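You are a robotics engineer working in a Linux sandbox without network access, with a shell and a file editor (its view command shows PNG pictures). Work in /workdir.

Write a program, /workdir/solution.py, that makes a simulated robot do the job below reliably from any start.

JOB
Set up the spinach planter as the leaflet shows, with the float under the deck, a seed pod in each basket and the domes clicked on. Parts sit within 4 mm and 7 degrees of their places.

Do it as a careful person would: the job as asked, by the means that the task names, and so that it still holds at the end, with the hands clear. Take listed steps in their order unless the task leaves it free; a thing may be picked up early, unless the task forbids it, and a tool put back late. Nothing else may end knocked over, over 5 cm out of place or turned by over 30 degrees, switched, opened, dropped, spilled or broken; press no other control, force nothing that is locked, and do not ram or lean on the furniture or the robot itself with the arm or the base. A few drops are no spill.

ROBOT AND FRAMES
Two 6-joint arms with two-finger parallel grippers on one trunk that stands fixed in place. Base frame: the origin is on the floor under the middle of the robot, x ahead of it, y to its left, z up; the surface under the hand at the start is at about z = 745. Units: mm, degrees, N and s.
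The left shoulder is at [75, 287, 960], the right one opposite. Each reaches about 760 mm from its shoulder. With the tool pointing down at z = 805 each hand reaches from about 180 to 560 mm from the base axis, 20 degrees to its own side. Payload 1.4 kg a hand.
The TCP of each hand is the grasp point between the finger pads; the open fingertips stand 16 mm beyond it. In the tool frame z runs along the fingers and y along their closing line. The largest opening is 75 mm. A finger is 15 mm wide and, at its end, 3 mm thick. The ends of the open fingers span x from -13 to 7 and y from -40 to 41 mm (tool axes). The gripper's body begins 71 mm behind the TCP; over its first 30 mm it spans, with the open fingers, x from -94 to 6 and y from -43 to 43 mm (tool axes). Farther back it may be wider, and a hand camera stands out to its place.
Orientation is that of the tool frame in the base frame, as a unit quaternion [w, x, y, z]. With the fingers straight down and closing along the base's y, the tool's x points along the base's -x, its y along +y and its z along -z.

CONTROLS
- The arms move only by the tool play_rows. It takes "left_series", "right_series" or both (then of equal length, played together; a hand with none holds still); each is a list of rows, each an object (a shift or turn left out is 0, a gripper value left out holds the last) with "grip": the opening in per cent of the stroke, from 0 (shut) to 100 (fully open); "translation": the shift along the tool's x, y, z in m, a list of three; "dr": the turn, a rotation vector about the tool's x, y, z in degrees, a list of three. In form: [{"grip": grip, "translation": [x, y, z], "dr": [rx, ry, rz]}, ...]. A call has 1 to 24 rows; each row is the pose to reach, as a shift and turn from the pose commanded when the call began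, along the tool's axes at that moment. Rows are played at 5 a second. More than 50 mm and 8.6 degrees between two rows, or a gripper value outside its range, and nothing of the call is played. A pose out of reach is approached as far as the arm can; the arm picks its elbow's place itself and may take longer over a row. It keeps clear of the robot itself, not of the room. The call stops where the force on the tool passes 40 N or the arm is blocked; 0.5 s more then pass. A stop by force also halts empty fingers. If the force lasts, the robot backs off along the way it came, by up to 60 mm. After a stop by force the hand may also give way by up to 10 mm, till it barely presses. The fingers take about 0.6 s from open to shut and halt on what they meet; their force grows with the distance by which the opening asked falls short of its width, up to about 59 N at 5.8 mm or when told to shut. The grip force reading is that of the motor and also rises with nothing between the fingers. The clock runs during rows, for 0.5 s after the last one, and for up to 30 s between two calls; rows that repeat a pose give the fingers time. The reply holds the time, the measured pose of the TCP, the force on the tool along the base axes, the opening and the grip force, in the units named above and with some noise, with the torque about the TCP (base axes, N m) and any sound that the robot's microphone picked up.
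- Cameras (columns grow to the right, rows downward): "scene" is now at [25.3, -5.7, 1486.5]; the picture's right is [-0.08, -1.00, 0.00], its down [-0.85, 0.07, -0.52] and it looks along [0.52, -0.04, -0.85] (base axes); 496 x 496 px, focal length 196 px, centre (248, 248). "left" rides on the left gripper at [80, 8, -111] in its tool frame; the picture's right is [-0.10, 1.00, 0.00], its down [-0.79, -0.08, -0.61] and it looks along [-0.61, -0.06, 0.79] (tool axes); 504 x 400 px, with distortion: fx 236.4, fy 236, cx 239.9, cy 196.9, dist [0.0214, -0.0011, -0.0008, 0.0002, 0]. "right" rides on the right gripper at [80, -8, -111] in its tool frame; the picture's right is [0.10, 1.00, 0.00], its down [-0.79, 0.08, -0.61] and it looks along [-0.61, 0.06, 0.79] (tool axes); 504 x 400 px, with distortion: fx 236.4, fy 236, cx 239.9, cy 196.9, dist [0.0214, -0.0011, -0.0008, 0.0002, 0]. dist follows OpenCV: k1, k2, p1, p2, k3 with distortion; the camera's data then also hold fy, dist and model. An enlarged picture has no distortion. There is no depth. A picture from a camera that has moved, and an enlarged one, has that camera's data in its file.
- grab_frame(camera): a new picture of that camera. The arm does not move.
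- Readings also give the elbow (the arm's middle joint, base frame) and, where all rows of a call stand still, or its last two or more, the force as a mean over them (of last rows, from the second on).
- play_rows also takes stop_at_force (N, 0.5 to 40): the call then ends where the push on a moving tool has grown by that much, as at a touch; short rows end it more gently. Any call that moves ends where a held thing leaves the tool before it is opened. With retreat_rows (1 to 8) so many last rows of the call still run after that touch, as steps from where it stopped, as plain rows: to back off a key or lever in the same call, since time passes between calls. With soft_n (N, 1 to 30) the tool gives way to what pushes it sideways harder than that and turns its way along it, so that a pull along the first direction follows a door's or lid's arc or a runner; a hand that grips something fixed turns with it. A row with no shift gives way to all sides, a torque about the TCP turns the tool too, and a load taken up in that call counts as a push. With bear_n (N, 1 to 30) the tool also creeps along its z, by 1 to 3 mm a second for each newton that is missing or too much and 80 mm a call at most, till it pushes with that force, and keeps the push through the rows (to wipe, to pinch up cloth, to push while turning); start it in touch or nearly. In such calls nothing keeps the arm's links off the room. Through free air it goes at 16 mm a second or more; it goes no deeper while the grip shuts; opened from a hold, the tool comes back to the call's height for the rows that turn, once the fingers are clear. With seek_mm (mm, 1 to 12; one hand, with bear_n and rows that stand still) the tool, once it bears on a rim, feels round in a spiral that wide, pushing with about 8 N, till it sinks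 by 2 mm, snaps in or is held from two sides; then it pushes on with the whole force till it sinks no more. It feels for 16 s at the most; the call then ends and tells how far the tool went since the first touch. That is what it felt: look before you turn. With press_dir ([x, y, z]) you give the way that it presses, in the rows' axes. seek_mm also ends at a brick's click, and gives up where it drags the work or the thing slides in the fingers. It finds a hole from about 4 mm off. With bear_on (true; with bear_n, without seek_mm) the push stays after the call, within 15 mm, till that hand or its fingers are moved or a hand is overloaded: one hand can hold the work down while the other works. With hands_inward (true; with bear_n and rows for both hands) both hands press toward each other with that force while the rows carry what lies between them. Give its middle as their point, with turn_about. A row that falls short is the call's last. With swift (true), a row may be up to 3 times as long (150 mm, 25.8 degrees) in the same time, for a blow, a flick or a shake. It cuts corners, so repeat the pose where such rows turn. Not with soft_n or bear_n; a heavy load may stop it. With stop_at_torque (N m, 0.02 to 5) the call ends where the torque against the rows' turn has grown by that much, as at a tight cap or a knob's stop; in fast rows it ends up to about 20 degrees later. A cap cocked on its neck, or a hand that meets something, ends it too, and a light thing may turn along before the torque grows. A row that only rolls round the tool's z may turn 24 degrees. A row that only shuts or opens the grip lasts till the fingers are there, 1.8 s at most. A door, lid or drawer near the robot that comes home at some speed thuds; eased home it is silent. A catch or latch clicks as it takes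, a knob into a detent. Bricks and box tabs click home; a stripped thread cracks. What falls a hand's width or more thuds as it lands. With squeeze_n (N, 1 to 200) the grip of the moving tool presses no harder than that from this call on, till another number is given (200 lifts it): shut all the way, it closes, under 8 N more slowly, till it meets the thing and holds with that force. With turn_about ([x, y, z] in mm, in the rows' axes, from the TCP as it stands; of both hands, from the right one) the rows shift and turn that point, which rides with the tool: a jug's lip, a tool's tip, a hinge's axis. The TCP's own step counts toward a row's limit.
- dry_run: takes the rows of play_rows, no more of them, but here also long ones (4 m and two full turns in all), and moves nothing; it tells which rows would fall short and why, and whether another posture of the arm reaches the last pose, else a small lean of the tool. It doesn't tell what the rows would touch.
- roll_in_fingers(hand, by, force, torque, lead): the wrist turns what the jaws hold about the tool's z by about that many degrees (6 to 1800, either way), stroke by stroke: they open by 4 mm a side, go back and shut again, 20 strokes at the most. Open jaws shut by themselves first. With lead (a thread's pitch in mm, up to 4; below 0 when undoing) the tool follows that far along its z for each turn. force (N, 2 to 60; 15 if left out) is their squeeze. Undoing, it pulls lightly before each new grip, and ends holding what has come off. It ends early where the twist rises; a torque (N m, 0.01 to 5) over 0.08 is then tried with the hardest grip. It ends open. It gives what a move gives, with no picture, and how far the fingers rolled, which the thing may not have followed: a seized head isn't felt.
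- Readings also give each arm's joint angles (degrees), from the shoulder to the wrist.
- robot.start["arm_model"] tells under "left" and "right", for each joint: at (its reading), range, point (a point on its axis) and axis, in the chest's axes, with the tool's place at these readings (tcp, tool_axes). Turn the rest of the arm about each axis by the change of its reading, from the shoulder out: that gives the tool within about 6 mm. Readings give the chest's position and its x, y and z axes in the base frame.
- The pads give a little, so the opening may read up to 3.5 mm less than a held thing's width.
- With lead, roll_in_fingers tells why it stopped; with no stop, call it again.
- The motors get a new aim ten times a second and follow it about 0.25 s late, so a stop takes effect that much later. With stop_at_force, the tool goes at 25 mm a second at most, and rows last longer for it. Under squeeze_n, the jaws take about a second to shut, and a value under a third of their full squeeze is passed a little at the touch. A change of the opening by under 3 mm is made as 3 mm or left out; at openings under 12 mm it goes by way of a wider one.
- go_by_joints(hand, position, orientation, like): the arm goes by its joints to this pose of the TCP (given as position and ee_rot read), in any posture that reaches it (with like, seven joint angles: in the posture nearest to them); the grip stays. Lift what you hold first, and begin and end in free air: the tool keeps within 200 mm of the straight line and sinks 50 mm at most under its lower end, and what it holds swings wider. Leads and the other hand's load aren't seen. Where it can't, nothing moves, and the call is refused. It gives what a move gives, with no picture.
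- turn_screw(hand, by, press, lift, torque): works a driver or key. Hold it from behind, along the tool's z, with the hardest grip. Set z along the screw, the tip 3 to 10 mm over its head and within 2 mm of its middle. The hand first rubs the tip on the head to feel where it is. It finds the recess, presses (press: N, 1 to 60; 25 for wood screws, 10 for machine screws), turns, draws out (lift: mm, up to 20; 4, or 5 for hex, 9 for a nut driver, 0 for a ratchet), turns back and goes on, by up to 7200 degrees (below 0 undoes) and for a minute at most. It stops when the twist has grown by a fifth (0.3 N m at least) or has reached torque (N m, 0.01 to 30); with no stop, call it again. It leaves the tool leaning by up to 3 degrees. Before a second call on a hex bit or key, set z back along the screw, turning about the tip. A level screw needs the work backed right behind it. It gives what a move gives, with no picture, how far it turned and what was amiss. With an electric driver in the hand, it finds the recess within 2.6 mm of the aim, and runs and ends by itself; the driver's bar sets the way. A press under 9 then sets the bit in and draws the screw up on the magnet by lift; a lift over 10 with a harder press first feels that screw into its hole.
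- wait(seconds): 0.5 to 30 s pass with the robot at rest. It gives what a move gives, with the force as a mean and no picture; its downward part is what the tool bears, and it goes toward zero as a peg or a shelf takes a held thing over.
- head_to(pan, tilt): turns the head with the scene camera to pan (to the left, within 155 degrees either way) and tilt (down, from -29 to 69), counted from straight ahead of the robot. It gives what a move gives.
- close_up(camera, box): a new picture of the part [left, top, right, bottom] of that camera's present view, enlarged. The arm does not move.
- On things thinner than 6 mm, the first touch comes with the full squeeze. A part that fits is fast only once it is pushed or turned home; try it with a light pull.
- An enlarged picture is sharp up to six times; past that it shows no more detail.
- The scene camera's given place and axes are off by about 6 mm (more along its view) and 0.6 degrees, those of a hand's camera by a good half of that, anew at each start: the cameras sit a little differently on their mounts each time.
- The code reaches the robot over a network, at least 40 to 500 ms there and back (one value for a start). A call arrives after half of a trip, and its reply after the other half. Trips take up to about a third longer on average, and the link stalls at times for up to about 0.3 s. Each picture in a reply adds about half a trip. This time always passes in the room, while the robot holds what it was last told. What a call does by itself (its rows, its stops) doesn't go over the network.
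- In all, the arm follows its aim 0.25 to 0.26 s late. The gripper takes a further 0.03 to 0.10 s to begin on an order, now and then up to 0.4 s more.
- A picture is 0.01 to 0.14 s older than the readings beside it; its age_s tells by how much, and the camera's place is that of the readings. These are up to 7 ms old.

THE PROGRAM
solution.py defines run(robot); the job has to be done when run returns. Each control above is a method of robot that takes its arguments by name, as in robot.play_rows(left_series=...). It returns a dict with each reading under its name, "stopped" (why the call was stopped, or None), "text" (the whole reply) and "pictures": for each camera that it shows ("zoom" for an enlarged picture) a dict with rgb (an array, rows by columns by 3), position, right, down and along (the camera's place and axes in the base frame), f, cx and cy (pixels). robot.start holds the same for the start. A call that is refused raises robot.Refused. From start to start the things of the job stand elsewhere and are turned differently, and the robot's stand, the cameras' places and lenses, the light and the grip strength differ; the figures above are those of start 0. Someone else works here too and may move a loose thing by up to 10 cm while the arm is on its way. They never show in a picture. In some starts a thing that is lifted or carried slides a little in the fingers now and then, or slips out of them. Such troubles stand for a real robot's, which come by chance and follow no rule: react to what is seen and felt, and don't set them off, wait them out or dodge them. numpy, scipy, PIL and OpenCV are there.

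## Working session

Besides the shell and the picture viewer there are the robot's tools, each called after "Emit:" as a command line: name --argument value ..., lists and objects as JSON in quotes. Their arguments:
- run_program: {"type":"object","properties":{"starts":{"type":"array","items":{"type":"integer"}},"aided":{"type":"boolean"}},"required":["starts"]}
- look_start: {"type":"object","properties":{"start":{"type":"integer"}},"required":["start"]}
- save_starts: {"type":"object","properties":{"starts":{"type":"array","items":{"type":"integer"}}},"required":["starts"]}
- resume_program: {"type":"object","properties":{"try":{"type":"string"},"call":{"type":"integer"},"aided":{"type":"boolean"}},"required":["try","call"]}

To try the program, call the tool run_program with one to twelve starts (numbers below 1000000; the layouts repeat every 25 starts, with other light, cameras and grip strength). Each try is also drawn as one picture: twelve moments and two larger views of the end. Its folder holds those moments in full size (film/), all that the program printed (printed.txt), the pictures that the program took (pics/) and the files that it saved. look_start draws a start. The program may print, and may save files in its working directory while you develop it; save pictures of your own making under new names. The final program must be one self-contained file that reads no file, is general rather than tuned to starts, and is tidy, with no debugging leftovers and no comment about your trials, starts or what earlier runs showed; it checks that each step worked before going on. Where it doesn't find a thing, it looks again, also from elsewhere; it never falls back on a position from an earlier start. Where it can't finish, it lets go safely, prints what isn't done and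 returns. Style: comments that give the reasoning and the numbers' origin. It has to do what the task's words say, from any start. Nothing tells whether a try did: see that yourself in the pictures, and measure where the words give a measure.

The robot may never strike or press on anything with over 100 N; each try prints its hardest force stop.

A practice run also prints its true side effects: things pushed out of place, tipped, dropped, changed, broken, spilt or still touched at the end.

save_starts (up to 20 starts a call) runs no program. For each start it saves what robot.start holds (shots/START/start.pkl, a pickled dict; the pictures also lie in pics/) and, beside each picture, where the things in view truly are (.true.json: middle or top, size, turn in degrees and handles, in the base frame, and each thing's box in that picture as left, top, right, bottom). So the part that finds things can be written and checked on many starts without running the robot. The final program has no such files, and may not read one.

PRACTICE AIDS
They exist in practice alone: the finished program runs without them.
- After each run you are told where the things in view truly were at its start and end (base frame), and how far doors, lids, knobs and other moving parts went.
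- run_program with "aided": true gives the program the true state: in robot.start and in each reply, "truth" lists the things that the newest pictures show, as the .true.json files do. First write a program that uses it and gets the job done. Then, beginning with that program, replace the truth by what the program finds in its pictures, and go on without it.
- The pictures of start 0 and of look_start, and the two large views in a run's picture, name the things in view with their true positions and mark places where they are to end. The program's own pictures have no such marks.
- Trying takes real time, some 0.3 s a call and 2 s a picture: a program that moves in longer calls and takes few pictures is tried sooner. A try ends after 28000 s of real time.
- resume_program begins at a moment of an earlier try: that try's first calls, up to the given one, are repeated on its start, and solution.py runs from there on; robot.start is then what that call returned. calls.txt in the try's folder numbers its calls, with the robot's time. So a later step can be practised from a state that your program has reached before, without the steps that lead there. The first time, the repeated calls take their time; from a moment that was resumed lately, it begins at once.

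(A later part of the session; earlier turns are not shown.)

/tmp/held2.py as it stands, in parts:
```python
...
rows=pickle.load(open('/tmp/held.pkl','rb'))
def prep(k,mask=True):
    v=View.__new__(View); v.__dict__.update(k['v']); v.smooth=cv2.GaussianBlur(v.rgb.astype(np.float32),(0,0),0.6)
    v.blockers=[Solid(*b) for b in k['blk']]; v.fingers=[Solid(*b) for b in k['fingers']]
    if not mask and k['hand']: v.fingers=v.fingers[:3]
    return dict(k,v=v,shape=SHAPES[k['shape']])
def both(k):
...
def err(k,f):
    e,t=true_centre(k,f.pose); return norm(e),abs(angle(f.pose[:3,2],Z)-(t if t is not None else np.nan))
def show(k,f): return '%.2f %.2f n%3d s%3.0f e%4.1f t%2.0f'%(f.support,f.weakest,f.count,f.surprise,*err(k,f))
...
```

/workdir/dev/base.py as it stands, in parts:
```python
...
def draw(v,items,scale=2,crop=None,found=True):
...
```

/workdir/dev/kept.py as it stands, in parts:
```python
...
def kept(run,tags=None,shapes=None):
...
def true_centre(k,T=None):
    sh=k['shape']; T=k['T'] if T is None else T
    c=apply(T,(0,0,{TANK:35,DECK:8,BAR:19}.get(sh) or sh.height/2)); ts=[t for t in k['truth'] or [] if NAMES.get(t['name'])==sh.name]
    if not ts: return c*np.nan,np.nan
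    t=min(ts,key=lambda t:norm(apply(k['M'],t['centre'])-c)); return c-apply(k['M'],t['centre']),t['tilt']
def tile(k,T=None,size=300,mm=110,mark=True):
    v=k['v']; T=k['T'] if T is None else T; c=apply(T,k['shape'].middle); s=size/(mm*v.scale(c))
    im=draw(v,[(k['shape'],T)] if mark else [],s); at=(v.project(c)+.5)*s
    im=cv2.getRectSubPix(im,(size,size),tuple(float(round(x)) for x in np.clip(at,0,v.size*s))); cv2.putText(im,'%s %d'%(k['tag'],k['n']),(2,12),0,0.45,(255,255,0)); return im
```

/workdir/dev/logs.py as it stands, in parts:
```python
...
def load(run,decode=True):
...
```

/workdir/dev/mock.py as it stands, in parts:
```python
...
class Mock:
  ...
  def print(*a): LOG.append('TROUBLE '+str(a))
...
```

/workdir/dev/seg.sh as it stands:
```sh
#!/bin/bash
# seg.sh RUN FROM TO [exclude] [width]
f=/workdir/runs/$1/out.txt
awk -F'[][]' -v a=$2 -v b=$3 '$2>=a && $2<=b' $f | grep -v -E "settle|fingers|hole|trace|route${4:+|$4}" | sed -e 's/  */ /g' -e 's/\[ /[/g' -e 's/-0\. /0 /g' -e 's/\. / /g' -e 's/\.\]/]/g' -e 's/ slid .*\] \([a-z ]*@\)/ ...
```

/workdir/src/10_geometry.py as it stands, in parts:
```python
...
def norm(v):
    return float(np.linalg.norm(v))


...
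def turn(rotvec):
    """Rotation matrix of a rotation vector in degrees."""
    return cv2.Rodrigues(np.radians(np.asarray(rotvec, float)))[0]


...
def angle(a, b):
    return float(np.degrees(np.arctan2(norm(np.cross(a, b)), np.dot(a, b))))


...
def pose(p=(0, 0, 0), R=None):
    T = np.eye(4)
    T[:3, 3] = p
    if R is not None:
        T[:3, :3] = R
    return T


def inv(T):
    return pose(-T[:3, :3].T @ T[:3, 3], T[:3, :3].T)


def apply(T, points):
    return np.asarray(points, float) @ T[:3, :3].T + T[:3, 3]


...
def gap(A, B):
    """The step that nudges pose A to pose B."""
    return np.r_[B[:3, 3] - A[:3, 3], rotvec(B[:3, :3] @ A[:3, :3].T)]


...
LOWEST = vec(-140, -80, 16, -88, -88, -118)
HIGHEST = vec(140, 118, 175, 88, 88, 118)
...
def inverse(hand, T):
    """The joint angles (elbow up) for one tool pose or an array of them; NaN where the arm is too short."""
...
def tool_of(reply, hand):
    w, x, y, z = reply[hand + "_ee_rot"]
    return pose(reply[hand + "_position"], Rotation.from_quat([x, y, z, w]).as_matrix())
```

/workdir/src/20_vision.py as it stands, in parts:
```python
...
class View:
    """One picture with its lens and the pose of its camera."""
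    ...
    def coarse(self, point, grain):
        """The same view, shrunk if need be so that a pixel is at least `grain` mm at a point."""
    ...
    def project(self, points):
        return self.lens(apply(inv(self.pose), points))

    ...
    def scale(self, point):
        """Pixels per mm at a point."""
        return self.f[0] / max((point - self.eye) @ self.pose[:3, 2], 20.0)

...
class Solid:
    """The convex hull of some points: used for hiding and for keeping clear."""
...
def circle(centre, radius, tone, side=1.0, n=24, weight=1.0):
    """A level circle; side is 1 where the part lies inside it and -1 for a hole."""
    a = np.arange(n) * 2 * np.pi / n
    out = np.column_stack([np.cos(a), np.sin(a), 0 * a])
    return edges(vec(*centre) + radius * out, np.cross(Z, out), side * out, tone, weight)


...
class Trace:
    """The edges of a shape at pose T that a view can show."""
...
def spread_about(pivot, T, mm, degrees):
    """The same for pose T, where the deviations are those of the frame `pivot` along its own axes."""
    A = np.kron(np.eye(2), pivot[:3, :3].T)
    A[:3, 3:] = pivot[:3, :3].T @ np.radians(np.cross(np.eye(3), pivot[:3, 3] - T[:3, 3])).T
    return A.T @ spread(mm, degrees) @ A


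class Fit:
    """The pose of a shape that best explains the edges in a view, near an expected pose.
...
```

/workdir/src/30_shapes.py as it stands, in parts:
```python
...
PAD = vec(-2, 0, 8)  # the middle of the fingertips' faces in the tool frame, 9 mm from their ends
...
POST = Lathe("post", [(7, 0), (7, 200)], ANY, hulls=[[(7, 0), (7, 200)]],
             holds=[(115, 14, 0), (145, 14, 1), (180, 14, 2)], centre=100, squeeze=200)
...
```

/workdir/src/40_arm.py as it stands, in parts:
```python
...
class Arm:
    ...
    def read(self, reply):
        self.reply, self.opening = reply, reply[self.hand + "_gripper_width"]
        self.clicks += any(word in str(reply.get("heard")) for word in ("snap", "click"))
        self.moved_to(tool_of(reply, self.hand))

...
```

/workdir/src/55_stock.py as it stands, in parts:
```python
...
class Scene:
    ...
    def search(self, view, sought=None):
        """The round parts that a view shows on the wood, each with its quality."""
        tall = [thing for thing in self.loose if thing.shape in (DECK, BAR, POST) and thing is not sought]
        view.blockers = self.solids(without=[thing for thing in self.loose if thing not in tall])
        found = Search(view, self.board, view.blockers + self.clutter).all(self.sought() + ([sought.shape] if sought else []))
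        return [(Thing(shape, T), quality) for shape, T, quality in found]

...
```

```bash
cd /workdir && cat > /tmp/held4.py <<'E'
exec(open('/tmp/held2.py').read().split("if __name__")[0])
n=0
for i,r in enumerate(rows):
    if r['shape'] not in('deck','light bar') or not r['run'].startswith('022'): continue
    k=prep(r); f,o=both(k); slid=o.support+o.weakest>f.support+f.weakest+0.3 or f.surprise>25
    e=err(k,f)
    if slid or r['shape']=='light bar' or 3.5<e[0] or e[1]>2:
        print(i,r['run'][9:],r['n'],r['shape'][:3],'hand' if r['hand'] else 'head','S' if slid else ' ',show(k,f),'|',show(k,o))
    else: n+=1
print(n)
E
python3 /tmp/held4.py | cut -c1-120
```

```text
7 1 121 dec head   0.93 0.84 n 82 s  1 e 3.6 t 1 | 0.87 0.49 n 85 s  1 e 5.1 t 1
21 2 117 dec head S 0.82 0.48 n 91 s  1 e 2.8 t 0 | 0.94 0.76 n104 s  1 e12.2 t 4
22 2 120 dec hand S 0.38 0.04 n 59 s 16 e 6.9 t 2 | 0.99 0.93 n160 s  1 e 2.7 t 1
26 2 139 dec head S 0.86 0.48 n 95 s  0 e 2.1 t 0 | 0.94 0.76 n105 s  1 e 9.7 t 3
27 2 142 dec hand S 0.87 0.28 n140 s 26 e 2.1 t 0 | 0.99 0.93 n160 s  0 e 2.0 t 0
31 2 158 dec head S 0.84 0.47 n 95 s  2 e 2.5 t 0 | 0.95 0.84 n105 s  1 e 8.6 t 2
32 2 165 dec head   0.90 0.71 n 96 s  7 e 5.1 t 2 | 0.87 0.57 n 93 s  1 e 4.9 t 1
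33 2 172 dec head   0.87 0.59 n 93 s  1 e 5.0 t 2 | 0.86 0.51 n 93 s  0 e 4.6 t 1
34 2 174 dec head S 0.88 0.57 n 93 s  1 e 5.5 t 2 | 0.95 0.84 n103 s  1 e 7.6 t 0
35 2 177 dec head S 0.83 0.39 n 90 s  3 e 3.1 t 3 | 0.95 0.84 n103 s  0 e 6.6 t 2
36 2 180 dec hand S 0.33 0.07 n 49 s  7 e 4.5 t 1 | 0.97 0.93 n150 s  1 e 1.6 t 0
40 2 204 dec head   0.84 0.51 n 98 s  0 e 3.6 t 0 | 0.93 0.73 n108 s  0 e 6.0 t 1
44 2 217 dec head   0.81 0.40 n 73 s  0 e 4.0 t 1 | 0.78 0.42 n 87 s  0 e10.1 t 2
74 2 1021 lig hand   1.00 1.00 n 54 s  1 e 3.0 t 0 | 1.00 1.00 n 54 s  0 e 2.9 t 0
75 2 1022 lig head   0.98 0.94 n 98 s  2 e 2.2 t 0 | 0.99 0.97 n 98 s  1 e 2.5 t 1
76 2 1031 lig head   0.98 0.95 n 98 s  3 e 2.8 t 0 | 0.99 0.97 n 98 s  0 e 3.1 t 0
77 2 1033 lig head   0.96 0.91 n 95 s  1 e 3.4 t 1 | 0.98 0.94 n 96 s  0 e 4.0 t 1
78 2 1035 lig head   1.00 1.00 n 99 s  0 e 2.7 t 0 | 1.00 1.00 n 99 s  0 e 2.4 t 1
137 9 120 dec hand   1.00 1.00 n162 s  2 e 4.0 t 0 | 1.00 1.00 n162 s  1 e 4.0 t 0
146 9 155 dec hand S 0.91 0.57 n148 s 17 e 3.1 t 0 | 1.00 1.00 n162 s  7 e 3.2 t 0
152 9 179 dec head S 0.84 0.47 n109 s  1 e 2.3 t 0 | 0.95 0.86 n122 s  0 e 5.3 t 2
153 9 182 dec head   0.94 0.84 n 99 s  6 e 3.9 t 1 | 0.89 0.59 n101 s  0 e 5.5 t 1
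154 9 185 dec hand   0.92 0.77 n149 s 19 e 3.7 t 0 | 0.93 0.75 n150 s  6 e 3.7 t 0
159 9 194 dec head S 0.92 0.60 n116 s  0 e 3.1 t 0 | 0.99 0.96 n125 s  0 e 5.1 t 1
160 9 197 dec head   0.98 0.86 n122 s 10 e 4.4 t 0 | 0.98 0.86 n122 s  2 e 4.5 t 0
161 9 200 dec hand S 0.59 0.16 n 95 s 15 e 3.1 t 1 | 0.93 0.76 n151 s  4 e 3.3 t 0
164 9 207 dec head S 0.92 0.61 n121 s  3 e 2.5 t 0 | 0.98 0.93 n129 s  1 e 5.3 t 1
165 9 214 dec head   0.95 0.88 n125 s  0 e 5.3 t 0 | 0.97 0.89 n127 s  0 e 5.8 t 0
166 9 221 dec head   0.95 0.82 n124 s  1 e 5.4 t 0 | 0.95 0.79 n125 s  0 e 5.6 t 0
167 9 228 dec head   0.94 0.87 n123 s  1 e 5.4 t 0 | 0.92 0.70 n121 s  0 e 5.9 t 0
168 9 230 dec head   0.94 0.81 n120 s 10 e 5.5 t 0 | 0.93 0.86 n120 s  1 e 5.6 t 0
169 9 233 dec head   0.92 0.77 n 99 s  4 e 4.6 t 1 | 0.88 0.62 n 99 s  1 e 4.9 t 1
170 9 254 dec hand   1.00 1.00 n163 s  2 e 3.5 t 0 | 1.00 1.00 n163 s  1 e 3.6 t 0
194 9 810 lig hand   0.98 0.89 n123 s  6 e30.9 t 5 | 0.98 0.88 n122 s  1 e30.9 t 5
195 9 811 lig head S 0.14 0.06 n 16 s 27 e24.6 t 3 | 0.38 0.09 n 43 s 12 e16.3 t14
196 9 815 lig head   1.00 1.00 n111 s  8 e 4.5 t 1 | 0.98 0.93 n109 s  1 e 4.9 t 1
197 9 822 lig head   0.98 0.93 n109 s  1 e 4.6 t 0 | 0.98 0.92 n109 s  0 e 4.9 t 1
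198 9 829 lig head   0.98 0.95 n108 s  0 e 4.6 t 1 | 0.98 0.91 n108 s  0 e 5.0 t 2
199 9 831 lig head   1.00 1.00 n108 s  1 e 4.3 t 0 | 1.00 1.00 n108 s  0 e 4.6 t 2
207 11 145 dec head S 0.77 0.46 n 88 s  0 e 2.1 t 0 | 0.86 0.68 n101 s  1 e12.5 t 3
208 11 152 dec head   0.87 0.62 n 97 s  1 e 8.0 t 1 | 0.85 0.46 n 95 s  0 e 5.8 t 2
209 11 159 dec head   0.89 0.66 n100 s  0 e 7.8 t 1 | 0.90 0.64 n101 s  0 e 6.5 t 1
210 11 162 dec hand S 0.98 0.85 n160 s 38 e 2.7 t 0 | 0.96 0.88 n158 s  3 e 2.7 t 0
215 11 182 dec head S 0.72 0.47 n 81 s  1 e 2.0 t 0 | 0.86 0.71 n102 s  1 e12.0 t 3
216 11 189 dec head   0.93 0.78 n101 s 11 e 6.5 t 1 | 0.94 0.81 n102 s  1 e 7.6 t 0
217 11 196 dec head   0.85 0.53 n 93 s  2 e 4.5 t 1 | 0.87 0.54 n 95 s  0 e 2.9 t 0
218 11 199 dec hand S 0.94 0.78 n153 s 41 e 2.6 t 0 | 0.98 0.88 n159 s  5 e 2.6 t 0
222 11 218 dec head S 0.74 0.44 n 85 s  1 e 2.9 t 0 | 0.88 0.75 n103 s  1 e10.7 t 2
223 11 225 dec head   0.89 0.66 n 99 s  1 e 6.5 t 1 | 0.87 0.48 n 97 s  0 e 5.0 t 2
224 11 232 dec head   0.88 0.65 n 99 s  1 e 7.3 t 1 | 0.88 0.59 n 99 s  0 e 6.6 t 1
225 11 235 dec hand S 0.97 0.83 n158 s 31 e 2.3 t 0 | 0.97 0.88 n158 s  2 e 2.3 t 0
230 11 248 dec head S 0.67 0.40 n 78 s  1 e 2.6 t 1 | 0.85 0.71 n100 s  1 e10.4 t 2
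231 11 255 dec head   0.90 0.73 n 99 s  1 e10.0 t 2 | 0.89 0.61 n 98 s  0 e 8.9 t 2
232 11 262 dec head   0.85 0.64 n 94 s  0 e 9.6 t 1 | 0.83 0.57 n 91 s  0 e 7.5 t 2
96
```

```bash
cd /workdir && cat > /tmp/held5.py <<'E'
exec(open('/tmp/held2.py').read().split("if __name__")[0])
def marks(k,T,s=3):
    v=k['v'].coarse(T[:3,3],k['shape'].grain); tr=Trace(v,k['shape'],T); off,found=tr.search(2)
    z=s*k['v'].size[0]/v.size[0]; im=cv2.resize(k['v'].rgb,None,fx=s,fy=s,interpolation=cv2.INTER_CUBIC)
    for p,o,f in zip(tr.pixels,off,found): cv2.circle(im,tuple(int(x) for x in (p+.5)*z),2,(0,255,255) if f and abs(o)<1 else (255,0,255),-1)
    lo,hi=((tr.pixels.min(0)-8)*z).astype(int).clip(0),((tr.pixels.max(0)+8)*z).astype(int)
    return im,lo,hi
ims=[]
for i in map(int,sys.argv[1:]):
    k=prep(rows[i]); f,o=both(k); a,lo,hi=marks(k,f.pose); b,_,_=marks(k,o.pose)
    for im in (a,b):
        im=im[lo[1]:hi[1],lo[0]:hi[0]]; ims.append(cv2.resize(im,(1000,260)))
cv2.imwrite('/workdir/pics/h.png',np.vstack(ims)[...,::-1])
E
python3 /tmp/held5.py 21 222
```

```text
(no output)
```

View /workdir/pics/h.png

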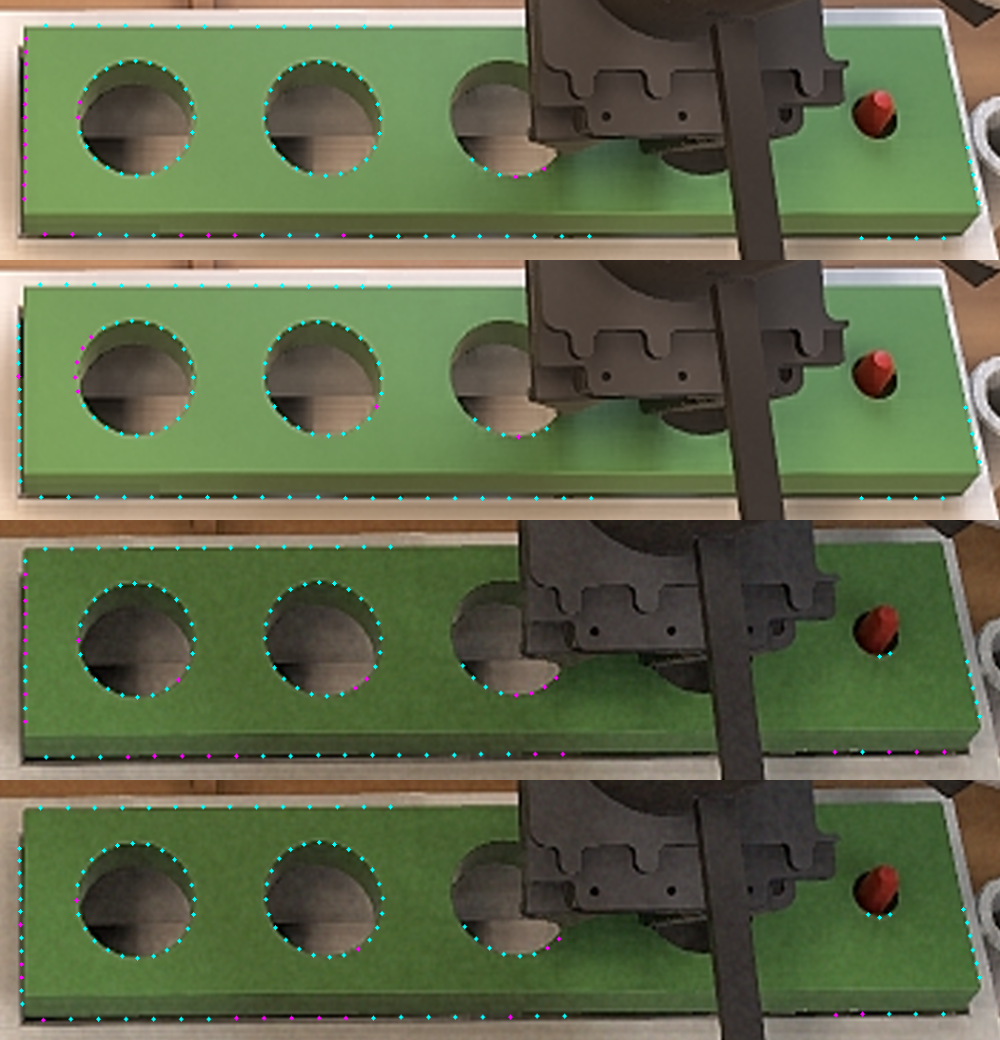

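```bash
cd /workdir && dev/seg.sh 022_start9 796 816 "survey" 175; echo; dev/seg.sh 022_start11 884 912 "survey" 175
```

```text
[798] plan right 7.1 [622.3 -95.4 788.3] tilt 0 q [20 70 39 50 -23 -67] 69 hold [0.4 0 28 ] 31
[801] edges light bar 1.0 1.0 140 [3 2.6 2.1 -0.2 0 0.2] light bar@[625 -93 778] t0 ERR [4.5 5.2 2.3] t0
[801] again []
[801] plan right 6.4 [625.3 -92.6 790.3] tilt 0 q [20 73 34 52 -23 -67] 69 hold [0.4 0 28 ] 31
[803] close 1.0 1.0 137 2.7 [2.4 0.2 0.4 0.1 -0.1 0.1] light bar@[628 -93 779] t0 ERR [6.9 5.4 2.8] t0
[804] reach [0.2 0.6 2 0.2 -0.1 0.1]
[807] grip [1.7 0.8 0.7 0.2 -0.3 -0.3] width 48.5 49
[809] SLIDE light bar [-26.7 -35.5 -18.7] [433.0, -73.0, 1054.0] 6
[810] held 0.98 0.89 123 6.3 [-1.3 -0.3 1.3 0.4 -0.2 0.3] light bar@[427 -96 1027] t1 ERR [-14.7 -6.5 -26.4] t6
[811] held 0.14 0.06 16 27.2 [2.9 -1.1 -1 0.6 0.1 -0.5] light bar@[431 -97 1025] t2 ERR [-9.4 -6.3 -21.9] t5
[811] TAKEN as slid light bar@[427 -86 1038] t19 ERR [-13.1 4.6 -8.6] t5
[811] place q [29 15 75 63 -20 -57] (1.9999999999999787, 66)
[812] SLIDE light bar [19.8 19.7 21.7] [418.0, -83.0, 1017.0] 0
[815] held 1.0 1.0 111 7.9 [0.1 -3.4 -0.4 0 0.2 0 ] light bar@[426 -101 999] t0 ERR [-1 -3.1 3.1] t1
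[815] lined [3 -1.2] 0.1

[884] seated post 0.09 0.01 4 1.7 [1.1 0.8 0 -0.5 1 0 ] 1.4 TRUE (([200.2, -248.4, 100 ]), 0, -90.0)
[887] plan right 2.9 [532.3 -382.5 857 ] tilt 0 q [2 37 85 52 18 -102] 34 hold [0 0 115] 20
[890] edges post 0.78 0.44 40 [-0.4 5.6 -0.4 2.1 0.6 0 ] post@[533 -381 857] t2 ERR [-0.8 4.2 -0.4] t0
[890] again []
[890] plan right 1.8 [533 -380.6 856.6] tilt 2 q [1 37 84 54 16 -102] 34 hold [0 0 115] 20
[892] close 0.67 0.48 33 6.8 [-1.3 -2.8 -1.3 -0.4 0.4 0 ] post@[533 -383 855] t2 ERR [-1.3 2 -1.7] t0
[893] reach [-1 -1.4 1 -0.1 0 0.1]
[895] grip [-0.9 -1.7 1.7 -0.2 -0.1 0.1] width 12.6 14
[898] held 0.54 0.38 7 1.1 [-2.3 -1.1 0.2 -0.4 1.1 0 ] post@[327 28 948] t2 ERR [-4.1 2.1 1.5] t2
[899] place q [67 25 81 69 18 -96] (2.000000000000014, 30)
[902] bearings 0.8 0.57 131 [-2 -1.6 -1.6 0.1 0 0.1] post@[330 24 929] t0 ERR [-4.8 -0.4 -0.6] t3
[906] long [(0.26, ([214., 38]), 0), (0.24, ([702., -256]), -3), (0.22, ([628., -62]), 3), (0.2, ([624., -62]), 6)]
[907] MOVED 70.0 [0.1, 0.05] 0.25 [649.5 -57.6 757 ] [0 0 5.5]
[907] PRINT the tank is not in sight; trying again
[910] held 0 0 0 0 [0 0 0 0 0 0] post@[331 25 950] t0 ERR [-4.7 -0.6 -0.4] t3
[910] TAKEN as slid post@[328 27 949] t2 ERR [-8.2 0.7 -1.2] t3
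[911] place q [66 25 81 69 19 -96] (2.0000000000000284, 30)
```

```bash
cd /workdir && cat > /tmp/t3.py <<'E'
exec(open('/workdir/dev/kept.py').read())
import sys
L=load(sys.argv[1],False); h=sys.argv[2]
for n in map(int,sys.argv[3:]):
    name,k,r=L[n]
    if h+'_force' in r: print(n,name,len(k.get(h+'_series',[])),r['clock'],r[h+'_position'],r[h+'_force'],r[h+'_wrist_torque'],r[h+'_joint angles'],r[h+'_elbow'])
E
python3 /tmp/t3.py 022_start9 right 807 808 809 812 813; python3 /tmp/t3.py 021_start9 right 805 806 807 810; grep -E "^\[(80[89]|81[012])\] route" runs/022_start9/out.txt; ls runs/022_start9 runs/022_start9/film | head -30 | tr '\n' ' '
```

```text
807 play_rows 1 1115.3 [615.8, -69.2, 802.2] [4.1, 1.2, 0.6] [0.01, 0.05, 0.03] [19.8, 72.3, 0.0, 33.2, 51.8, 66.7, -66.6] [314.9, -207.9, 1040.0]
808 play_rows 5 1116.9 [613.4, -70.2, 822.7] [-5.4, -2.5, -1.2] [0.03, -0.02, 0.0] [19.8, 71.7, 0.0, 29.6, 56.5, 66.7, -66.9] [315.0, -208.0, 1043.0]
809 play_rows 15 1120.8 [416.2, -74.0, 1048.8] [1.8, 0.8, 1.0] [-0.04, 0.01, -0.02] [29.2, 14.6, 0.0, 75.4, 62.8, 69.6, -56.9] [134.8, -258.0, 1216.1]
812 play_rows 3 1122.5 [417.1, -77.8, 1042.7] [1.7, 0.7, -0.2] [0.0, 0.03, 0.04] [28.7, 14.9, 0.0, 76.1, 62.5, 69.7, -56.5] [137.0, -257.9, 1215.1]
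813 play_rows 5 1124.1 [415.7, -74.9, 1022.7] [3.1, 0.3, -0.1] [0.01, 0.02, -0.02] [29.2, 14.5, 0.0, 81.1, 58.5, 69.8, -56.7] [135.1, -257.9, 1216.0]
805 play_rows 1 1175.6 [353.3, -365.3, 783.8] [-0.2, 0.2, -0.6] [0.0, -0.01, 0.0] [-18.2, 23.2, 0.0, 124.8, 27.9, 92.8, 58.3] [178.1, -339.2, 1203.1]
806 play_rows 5 1177.2 [354.5, -363.4, 803.9] [0.1, -0.5, -1.3] [0.02, -0.02, 0.01] [-17.7, 20.1, 0.0, 123.4, 32.3, 92.8, 58.3] [165.0, -334.0, 1208.0]
807 play_rows 23 1182.5 [507.7, 5.3, 919.9] [-7.4, -5.5, -4.5] [0.33, -0.59, 0.02] [30.3, 59.0, 0.0, 31.0, 76.0, 91.7, 76.8] [273.2, -175.9, 1095.9]
810 play_rows 24 1188.2 [420.7, -18.7, 912.6] [4.5, 4.7, 1.8] [0.0, 0.1, 0.02] [42.0, 46.8, 0.0, 53.8, 72.4, 93.1, -32.1] [218.0, -158.0, 1141.0]
[808] route right 4 [([ 456., -136., 1043.]), ([ 415.,  -76., 1043.]), ([ 415.,  -76., 1043.])]
[811] route right 4 [([ 418.,  -74., 1050.]), ([ 416.,  -76., 1042.]), ([ 416.,  -76., 1042.])]
runs/022_start9: calls.txt film film.png keep.pkl log.pkl out.txt pics printed.txt solution.py state00.pkl state01.pkl state02.pkl state03.pkl state04.pkl state05.pkl state06.pkl state07.pkl state08.pkl state09.pkl state10.pkl state11.pkl state12.pkl state13.pkl state14.pkl state15.pkl state16.pkl  runs/022_start9/film: 00_0s.png 
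```

```bash
cd /workdir && cat > /tmp/v.py <<'E'
exec(open('/tmp/held2.py').read().split("if __name__")[0])
ims=[]
for i in (194,195,196):
    k=prep(rows[i]); v=k['v']; T=k['tool']@k['held']
    im=draw(v,[(k['shape'],T)],1.0); s=520/im.shape[0]; im=cv2.resize(im,None,fx=s,fy=s)
    for p in v.project(apply(k['tool'],[(0,24,17),(0,-24,17),(-44,0,-115),(88,0,-120)])): cv2.circle(im,tuple(int(x*s) for x in p),4,(255,255,0),-1)
    ims.append(im)
cv2.imwrite('/workdir/pics/h.png',np.hstack(ims)[...,::-1])
E
python3 /tmp/v.py; python3 - <<'E'
exec(open('/workdir/dev/kept.py').read())
L=load('022_start9',False)
for n in (808,809,810,811,812,813): print(n,L[n][0],L[n][2].get('clock'),[(t['centre'],t['tilt'],t['yaw']) for t in L[n][2].get('truth',[]) if 'bar' in t['name']],[p.get('age_s') for p in L[n][2].get('pictures',{}).values()])
print(L[809][2]['text'][:300])
E
```

```text
808 play_rows 1116.9 [([599.0, -82.0, 795.0], 0, -90.0)] []
809 play_rows 1120.8 [([433.0, -73.0, 1054.0], 6, -90.0)] []
810 close_up None [([432.0, -73.0, 1053.0], 6, -90.0)] [0.022]
811 close_up None [([430.0, -74.0, 1047.0], 5, -90.0)] [0.042]
812 play_rows 1122.5 [([418.0, -83.0, 1017.0], 0, -90.0)] []
813 play_rows 1124.1 [([417.0, -82.0, 996.0], 1, -90.0)] []
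clock: 1120.8
left_position: [77.6, 509.5, 1042.0]
left_ee_rot: [0.078, -0.672, 0.734, 0.067]
left_force: [0.9, 0.2, 0.0]
left_wrist_torque: [0.0, 0.02, -0.01]
left_gripper_width: 0.0
left_gripper_force: 0.1
left_joint angles: [-85.5, -12.8, 0.0, 100.8, 80.3, 89.5, -0.5]
left_elbow: [56.9, 261.8, 12
```

View /workdir/pics/h.png

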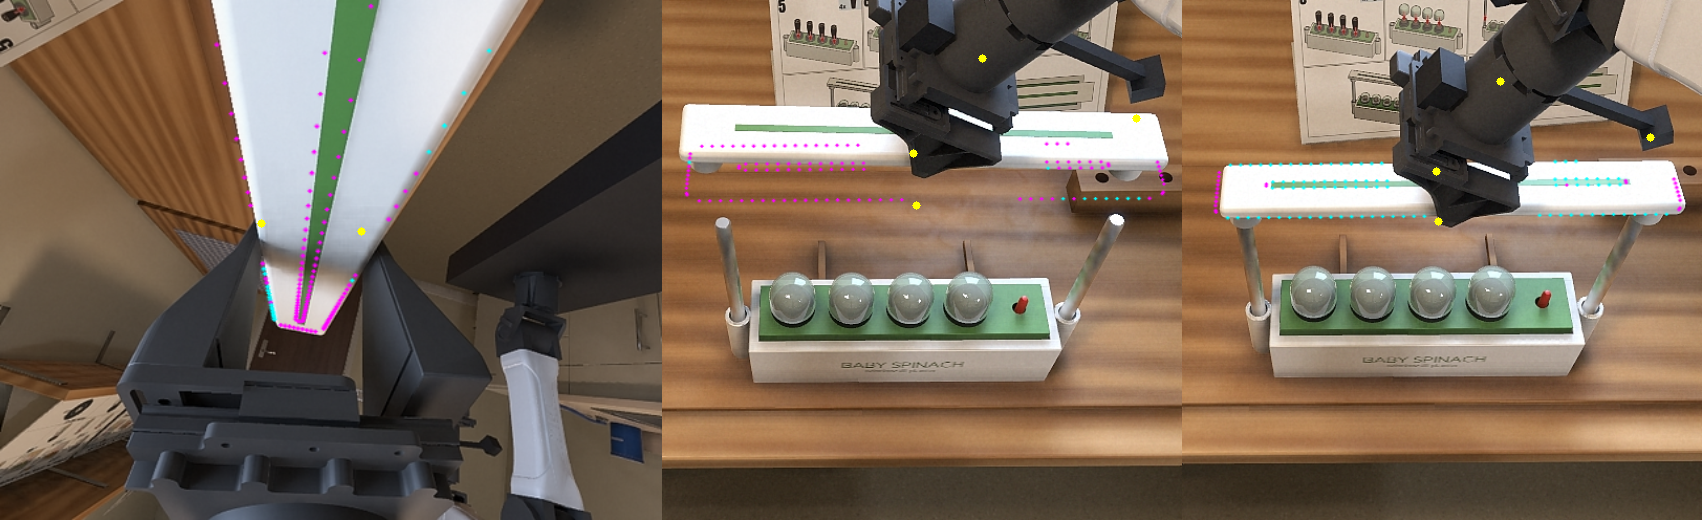

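```bash
cd /workdir && cat > /tmp/t4.py <<'E'
exec(open('/workdir/dev/kept.py').read())
import sys
L=load(sys.argv[1],False); h='right'; n=int(sys.argv[2])
mount=inv(tool_of(L[0][2],h))@View(dict(L[0][2]['pictures'][h],rgb=np.zeros((4,4,3),np.uint8))).given
T0=tool_of(L[n-1][2],h)
for row in L[n][1][h+'_series'][-9:]:
    T=T0@pose(np.array(row['translation'])*1000,turn(np.array(row['dr']))); print(T[:3,3].round(),inverse(h,T).round(1))
print('read',L[n][2][h+'_position'],inverse(h,tool_of(L[n][2],h)).round(1), L[n][2]['clock']-L[n-1][2]['clock'],len(L[n][1][h+'_series']))
p=L[n+1][2]['pictures']['zoom']; T=View(dict(p,rgb=np.zeros((4,4,3),np.uint8))).given@inv(mount); print('pic',T[:3,3].round(1),inverse(h,T).round(1), L[n+1][2]['text'][:200])
E
python3 /tmp/t4.py 022_start9 809;python3 /tmp/t4.py 021_start9 807 | tail -6; grep -E "^ *(80[89]|81[0-3])\b" runs/022_start9/calls.txt | cut -c1-100
```

```text
[ 535. -109.  980.] [ 18.5  39.9  52.6  65.8 -24.1 -67.6]
[ 517. -115.  999.] [ 18.4  35.1  56.1  67.1 -24.1 -67.7]
[ 498. -122. 1017.] [ 18.4  30.3  59.7  68.5 -24.2 -67.8]
[ 478. -129. 1032.] [ 18.3  25.5  63.2  69.8 -24.2 -67.9]
[ 457. -137. 1046.] [ 18.2  20.7  66.8  71.  -24.2 -67.9]
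[ 443. -108. 1047.] [ 23.1  18.5  69.9  67.6 -22.2 -62.8]
[ 425.  -84. 1048.] [ 27.3  16.4  73.   64.7 -21.  -58.2]
[ 416.  -72. 1048.] [ 29.4  15.3  74.5  63.3 -20.4 -56. ]
[ 416.  -72. 1048.] [ 29.4  15.3  74.5  63.3 -20.4 -56. ]
read [416.2, -74.0, 1048.8] [ 29.2  14.6  75.3  62.9 -20.5 -57. ] 3.8999999999998636 15
pic [ 417.1  -72.6 1049.9] [ 29.4  14.9  74.8  63.  -20.3 -56.9] 1.02 times; it has an f, cx and cy of its own
[485. -46. 909.] [26.2 55.7 38.7 81.5  0.7 75.5]
[477. -23. 909.] [28.9 58.  34.3 83.5  0.6 76.6]
[472. -13. 909.] [30.2 59.2 32.1 84.5  0.6 77.1]
[472. -13. 909.] [30.2 59.2 32.1 84.5  0.6 77.1]
read [507.7, 5.3, 919.9] [30.3 59.2 30.5 76.2  1.7 76.9] 5.2999999999999545 23
pic [507.    5.6 920.5] [30.4 58.7 31.3 75.8  1.7 76.8] 3.07 times; it has an f, cx and cy of its own
808 1116.9 s play_rows
809 1120.8 s play_rows
810 1120.8 s close_up
811 1121.0 s close_up
812 1122.5 s play_rows
813 1124.1 s play_rows
```

```bash
cd /workdir && cat > /tmp/t5.py <<'E'
exec(open('/workdir/dev/kept.py').read())
import sys
run,name=sys.argv[1:3]; L=load(run,False); h='right'
for n in map(int,sys.argv[3:]):
    r=L[n][2]; p=np.array(r.get(h+'_position',p if 'p' in dir() else 0)); ts=[t for t in r.get('truth',[]) if name in t['name']]
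    t=min(ts,key=lambda t:norm(t['centre']-p)); print(n,L[n][0],r.get('clock'),t['centre'],t['tilt'],'read',r.get(h+'_position'),r.get(h+'_force'),r.get(h+'_wrist_torque'),r.get(h+'_joint angles'))
E
python3 /tmp/t5.py 021_start9 dome 686 687 688 689 700 701 702 703 807 808 809 810; grep -h -c SLIDE runs/02[012]_start*/out.txt | tr '\n' ' '; grep -E "^\[[0-9]+\] \[.*\] \[" runs/022_start9/out.txt | cut -c1-200 | head -2
```

```text
686 play_rows 1002.6 [491.0, -26.0, 889.0] 4 read [493.3, -7.5, 909.2] [-8.2, -4.4, -3.2] [0.2, -0.33, -0.04] [30.0, 57.7, 0.0, 35.1, 77.6, 92.2, 76.9]
687 close_up None [492.0, -25.0, 892.0] 5 read None None None None
688 close_up None [494.0, -24.0, 895.0] 6 read None None None None
689 play_rows 1005.3 [421.0, -34.0, 898.0] 1 read [417.1, -14.8, 909.7] [4.9, 3.0, 0.9] [-0.04, 0.03, 0.01] [34.0, 39.9, 0.0, 66.3, 68.8, 92.4, 80.6]
700 play_rows 1022.1 [494.0, -25.0, 893.0] 5 read [495.5, -6.5, 912.7] [-8.7, -5.1, -3.1] [0.25, -0.38, -0.01] [30.0, 57.7, 0.0, 34.3, 77.6, 92.3, 76.9]
701 close_up None [494.0, -25.0, 894.0] 6 read None None None None
702 close_up None [495.0, -24.0, 896.0] 6 read None None None None
703 play_rows 1024.8 [418.0, -33.0, 898.0] 1 read [414.6, -13.9, 909.9] [4.1, 2.0, 1.0] [-0.01, 0.0, 0.02] [34.1, 39.5, 0.0, 67.0, 68.5, 91.9, 81.0]
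807 play_rows 1182.5 [503.0, -17.0, 890.0] 9 read [507.7, 5.3, 919.9] [-7.4, -5.5, -4.5] [0.33, -0.59, 0.02] [30.3, 59.0, 0.0, 31.0, 76.0, 91.7, 76.8]
808 close_up None [504.0, -17.0, 891.0] 9 read None None None None
809 close_up None [506.0, -16.0, 895.0] 10 read None None None None
810 play_rows 1188.2 [425.0, -32.0, 896.0] 2 read [420.7, -18.7, 912.6] [4.5, 4.7, 1.8] [0.0, 0.1, 0.02] [42.0, 46.8, 0.0, 53.8, 72.4, 93.1, -32.1]
0 0 0 0 0 0 0 0 0 0 0 13 1 30 30 0 9 9 [32] [ -0.6   0.7   0.2   0.7  -1.1   0.8  17.4 -13.9   1.6   0.6  -1.2  -0.3   0.6  -2.9  -1.8   0.3  -0.2   0.1   0.    0.    0.4   0.4] [([-0.1, -0. ,  0. ,  0. ,  0. , -0. ]), ([-0.1,  0.1,  0. , 
[53] [ -0.7   0.1   0.4   4.6  -2.8  -1.8  28.2 -17.1  -2.8  -0.   -0.7  -0.4   0.4   1.2  -1.5   0.2  -0.1  -0.    0.    0.    0.3   0.4] [([ 0., -0.,  0.,  0.,  0.,  0.]), ([ 0.,  0.,  0.,  0., -0.,
```

```bash
cd /workdir && ls runs/021_start9/film runs/022_start9/film | tr '\n' ' '; python3 - <<'E'
exec(open('/workdir/dev/kept.py').read())
import glob
L=load('021_start9',False); ims=[]
for n in (808,809):
    p=list(L[n][2]['pictures'].values())[0]; im=cv2.imdecode(p['rgb'],1)[...,::-1]; s=450/im.shape[0]; ims.append(cv2.resize(im,None,fx=s,fy=s))
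f=sorted(glob.glob('runs/022_start9/film/*'))[-3]; im=cv2.imread(f); s=450/im.shape[0]; ims.append(cv2.resize(im,None,fx=s,fy=s))
cv2.imwrite('pics/h.png',np.hstack([i[:450] for i in ims])); print(LOWEST,HIGHEST)
E
```

```text
runs/021_start9/film: 00_0s.png 01_45s.png 02_84s.png 03_149s.png 04_211s.png 05_293s.png 06_403s.png 07_559s.png 08_733s.png 09_904s.png 10_1056s.png 11_1226s.png  runs/022_start9/film: 00_0s.png 01_44s.png 02_83s.png 03_131s.png 04_191s.png 05_271s.png 06_381s.png 07_536s.png 08_748s.png 09_880s.png 10_1029s.png 11_1150s.png [-140.  -80.   16.  -88.  -88. -118.] [140. 118. 175.  88.  88. 118.]
```

View /workdir/pics/h.png

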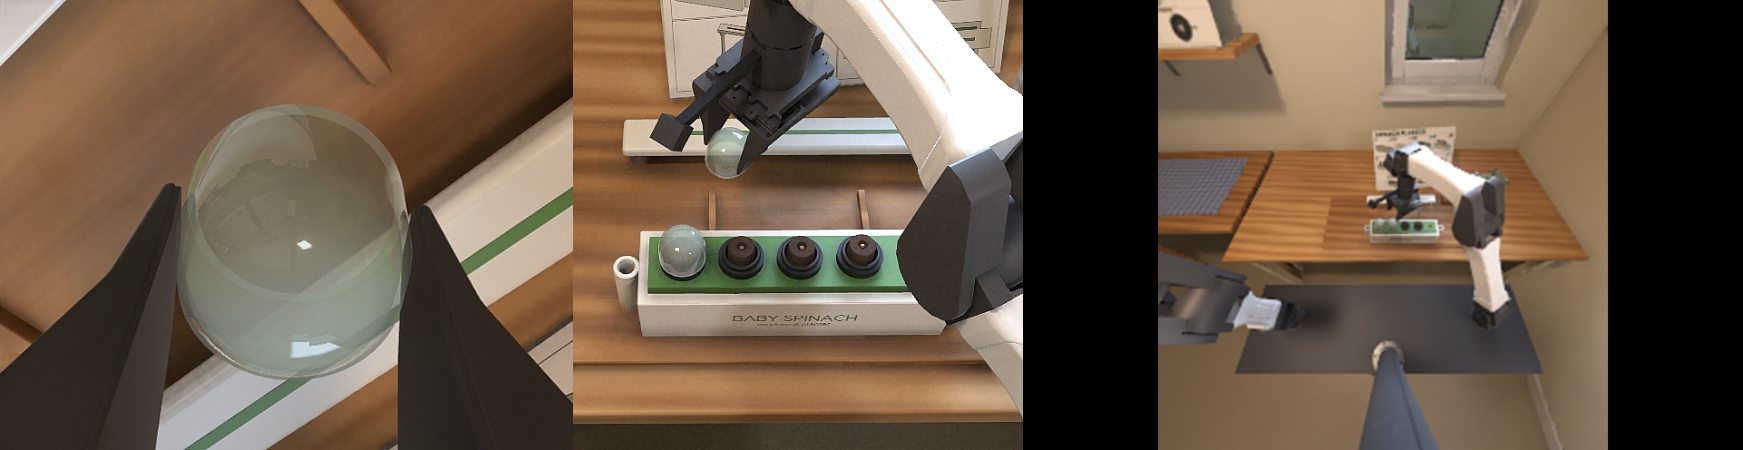

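```bash
cd /workdir && grep -n "slack\|LOWEST" src/*.py | cut -c1-170; cat > /tmp/post.py <<'E'
exec(open('/workdir/dev/kept.py').read())
ims=[]
for run in ('022_start2','022_start9','022_start11'):
    for k in kept(run,['over'],['post'])[:7]:
        v=k['v']; v.fingers=[Solid(*b) for b in k['fingers']]; T=k['T']
        f=Fit(v,POST,T,spread_about(k['tool']@pose(PAD),T,(1.5,1,1.5),(1,2.5,1)),reaches=(6,4,2.5,2))
        e0,t=true_centre(k,T); e,_=true_centre(k,f.pose)
        print(run[4:],k['n'],'%.2f %.2f'%(f.support,f.weakest),f.count,gap(T,f.pose).round(1),'err',e0.round(1),e.round(1),'t %.1f %.1f true'%(angle(T[:3,2],Z),angle(f.pose[:3,2],Z)),t)
        if len(ims)<12 and k['n']%2==0: ims.append(tile(k,f.pose,300,260))
cv2.imwrite('/workdir/pics/h.png',np.hstack(ims[:2]+ims[4:5]+ims[-2:])[...,::-1])
E
python3 /tmp/post.py
```

```text
src/10_geometry.py:109:LOWEST = vec(-140, -80, 16, -88, -88, -118)
src/10_geometry.py:144:def slack(q):
src/10_geometry.py:146:    return np.nan_to_num(np.minimum(q - LOWEST, HIGHEST - q).min(-1), nan=-99.0)
src/40_arm.py:104:        if slack(q) < 0:
src/60_plan.py:22:    free = slack(q)
src/60_plan.py:167:        return [q] + [np.clip(f, LOWEST + 3, HIGHEST - 3) for f in found if not np.isnan(f).any()]
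src/60_plan.py:176:        return np.clip(q + RANDOM.normal((0, -10, 5, 0, 0, 0), (10, 12, 15, 20, 20, 20)), LOWEST + 5, HIGHEST - 5)
src/70_job.py:66:            if slack(q) > 3 and room.gaps(arm.balls(q, 75)).min() > 45:
src/70_job.py:237:                if slack(q) > 2 and scene.room().gaps(arm.balls(q, 75)).min() > 20:
src/70_job.py:338:            if slack(q) > 2 and room.gaps(arm.balls(q, arm.opening)).min() > 10:
src/70_job.py:473:                for goal in [goal for goal in goals if slack(arm.roughly(goal)) > 0][:1]:
start2 956 0.55 0.36 17 [ 0.9  0.3  0.1  0.5 -0.3  0. ] err [-0.4  0.9  0.1] [0.1 0.4 0.2] t 0.4 1.0 true 0
start2 966 0.87 0.76 26 [-0.1  1.5  0.1  0.5 -0.   0. ] err [-0.1 -0.8  0.8] [-0.2 -0.1  0.9] t 0.1 0.5 true 0
start2 991 0.72 0.66 18 [ 2.  -3.3  0.7 -0.7 -1.   0. ] err [-0.   0.8 -0.9] [ 0.1 -1.2 -0.2] t 1.3 0.2 true 1
start2 997 0.64 0.45 9 [-1.8  2.8 -0.4  1.2  0.7  0. ] err [-1.3 -0.2 -1. ] [-1.8  0.5 -1.4] t 0.3 1.6 true 0
start9 745 0.81 0.53 25 [-0.3 -3.7 -0.3 -1.2  0.2  0. ] err [1.  0.5 3.2] [ 1.  -1.2  2.9] t 1.3 2.3 true 3
start9 752 0.64 0.46 21 [-3.7 -0.7 -1.1  1.   1.8 -0.1] err [-0.2 -0.4  2.5] [-0.8 -2.9  1.4] t 0.4 1.7 true 2
start9 776 0.81 0.61 35 [ 3.7  1.6  1.6  1.1 -1.4  0. ] err [-2.1 -0.9 -0. ] [-0.9 -1.3  1.6] t 1.7 0.5 true 1
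start9 786 0.76 0.43 32 [-2.   6.4  0.6  3.2  1.1  0.1] err [-2.2 -2.6 -2.6] [-2.3 -1.7 -2.1] t 0.3 3.3 true 1
start11 899 0.00 0.00 0 [0. 0. 0. 0. 0. 0.] err [-4.1  2.1  1.4] [-4.1  2.1  1.4] t 1.6 1.6 true 2
start11 911 0.00 0.00 0 [0. 0. 0. 0. 0. 0.] err [-4.7 -0.6 -0.4] [-4.7 -0.6 -0.4] t 0.1 0.1 true 3
start11 927 0.00 0.00 0 [0. 0. 0. 0. 0. 0.] err [-4.8 -0.3 -0.5] [-4.8 -0.3 -0.5] t 0.1 0.1 true 3
start11 938 0.00 0.00 0 [0. 0. 0. 0. 0. 0.] err [-5.5 -0.2 -1.3] [-5.5 -0.2 -1.3] t 0.1 0.1 true 3
start11 950 0.00 0.00 0 [ 0.  0.  0. -0.  0. -0.] err [-5.5  0.  -2.5] [-5.5  0.  -2.5] t 0.3 0.3 true 3
start11 957 0.00 0.00 0 [ 0.  0.  0. -0.  0. -0.] err [-3.3  0.9 -2.3] [-3.3  0.9 -2.3] t 0.2 0.2 true 3
start11 964 0.00 0.00 0 [0. 0. 0. 0. 0. 0.] err [-5.  -0.1 -3.2] [-5.  -0.1 -3.2] t 0.3 0.3 true 3
```

View /workdir/pics/h.png

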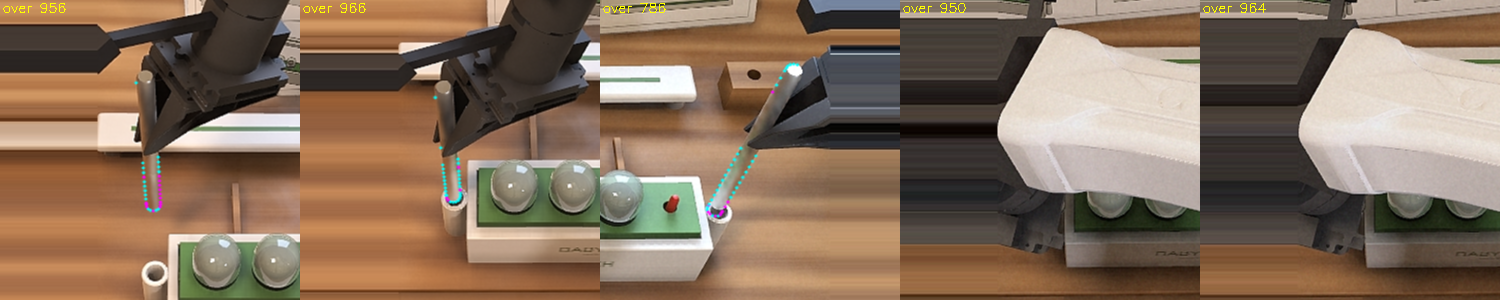

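```bash
cd /workdir && cat > /tmp/post2.py <<'E'
exec(open('/tmp/held2.py').read().split("if __name__")[0])
ims=[]
for i,r in enumerate(rows):
    if r['shape']!='post' or len(ims)>=6: continue
    k=prep(r,False); v=k['v']; T=k['tool']@k['held']; c=T[:3,3]; s=260/(60*v.scale(c)); col=[]
    print(i,round(v.scale(c),2),round(angle(c-v.eye,-T[:3,2])),round(norm(c-v.eye)))
    for mark in (0,1):
        im=draw(v,[(POST,T)]*mark,s); at=(v.project(c+15*T[:3,2])+.5)*s
        col.append(cv2.getRectSubPix(im,(260,260),tuple(float(round(x)) for x in at)))
    ims.append(np.vstack(col))
cv2.imwrite('/workdir/pics/h.png',np.hstack(ims)[...,::-1])
E
python3 /tmp/post2.py
```

```text
72 1.95 8 256
73 1.98 8 255
192 1.5 42 209
193 3.1 3 264
260 1.99 9 264
261 2.04 8 265
```

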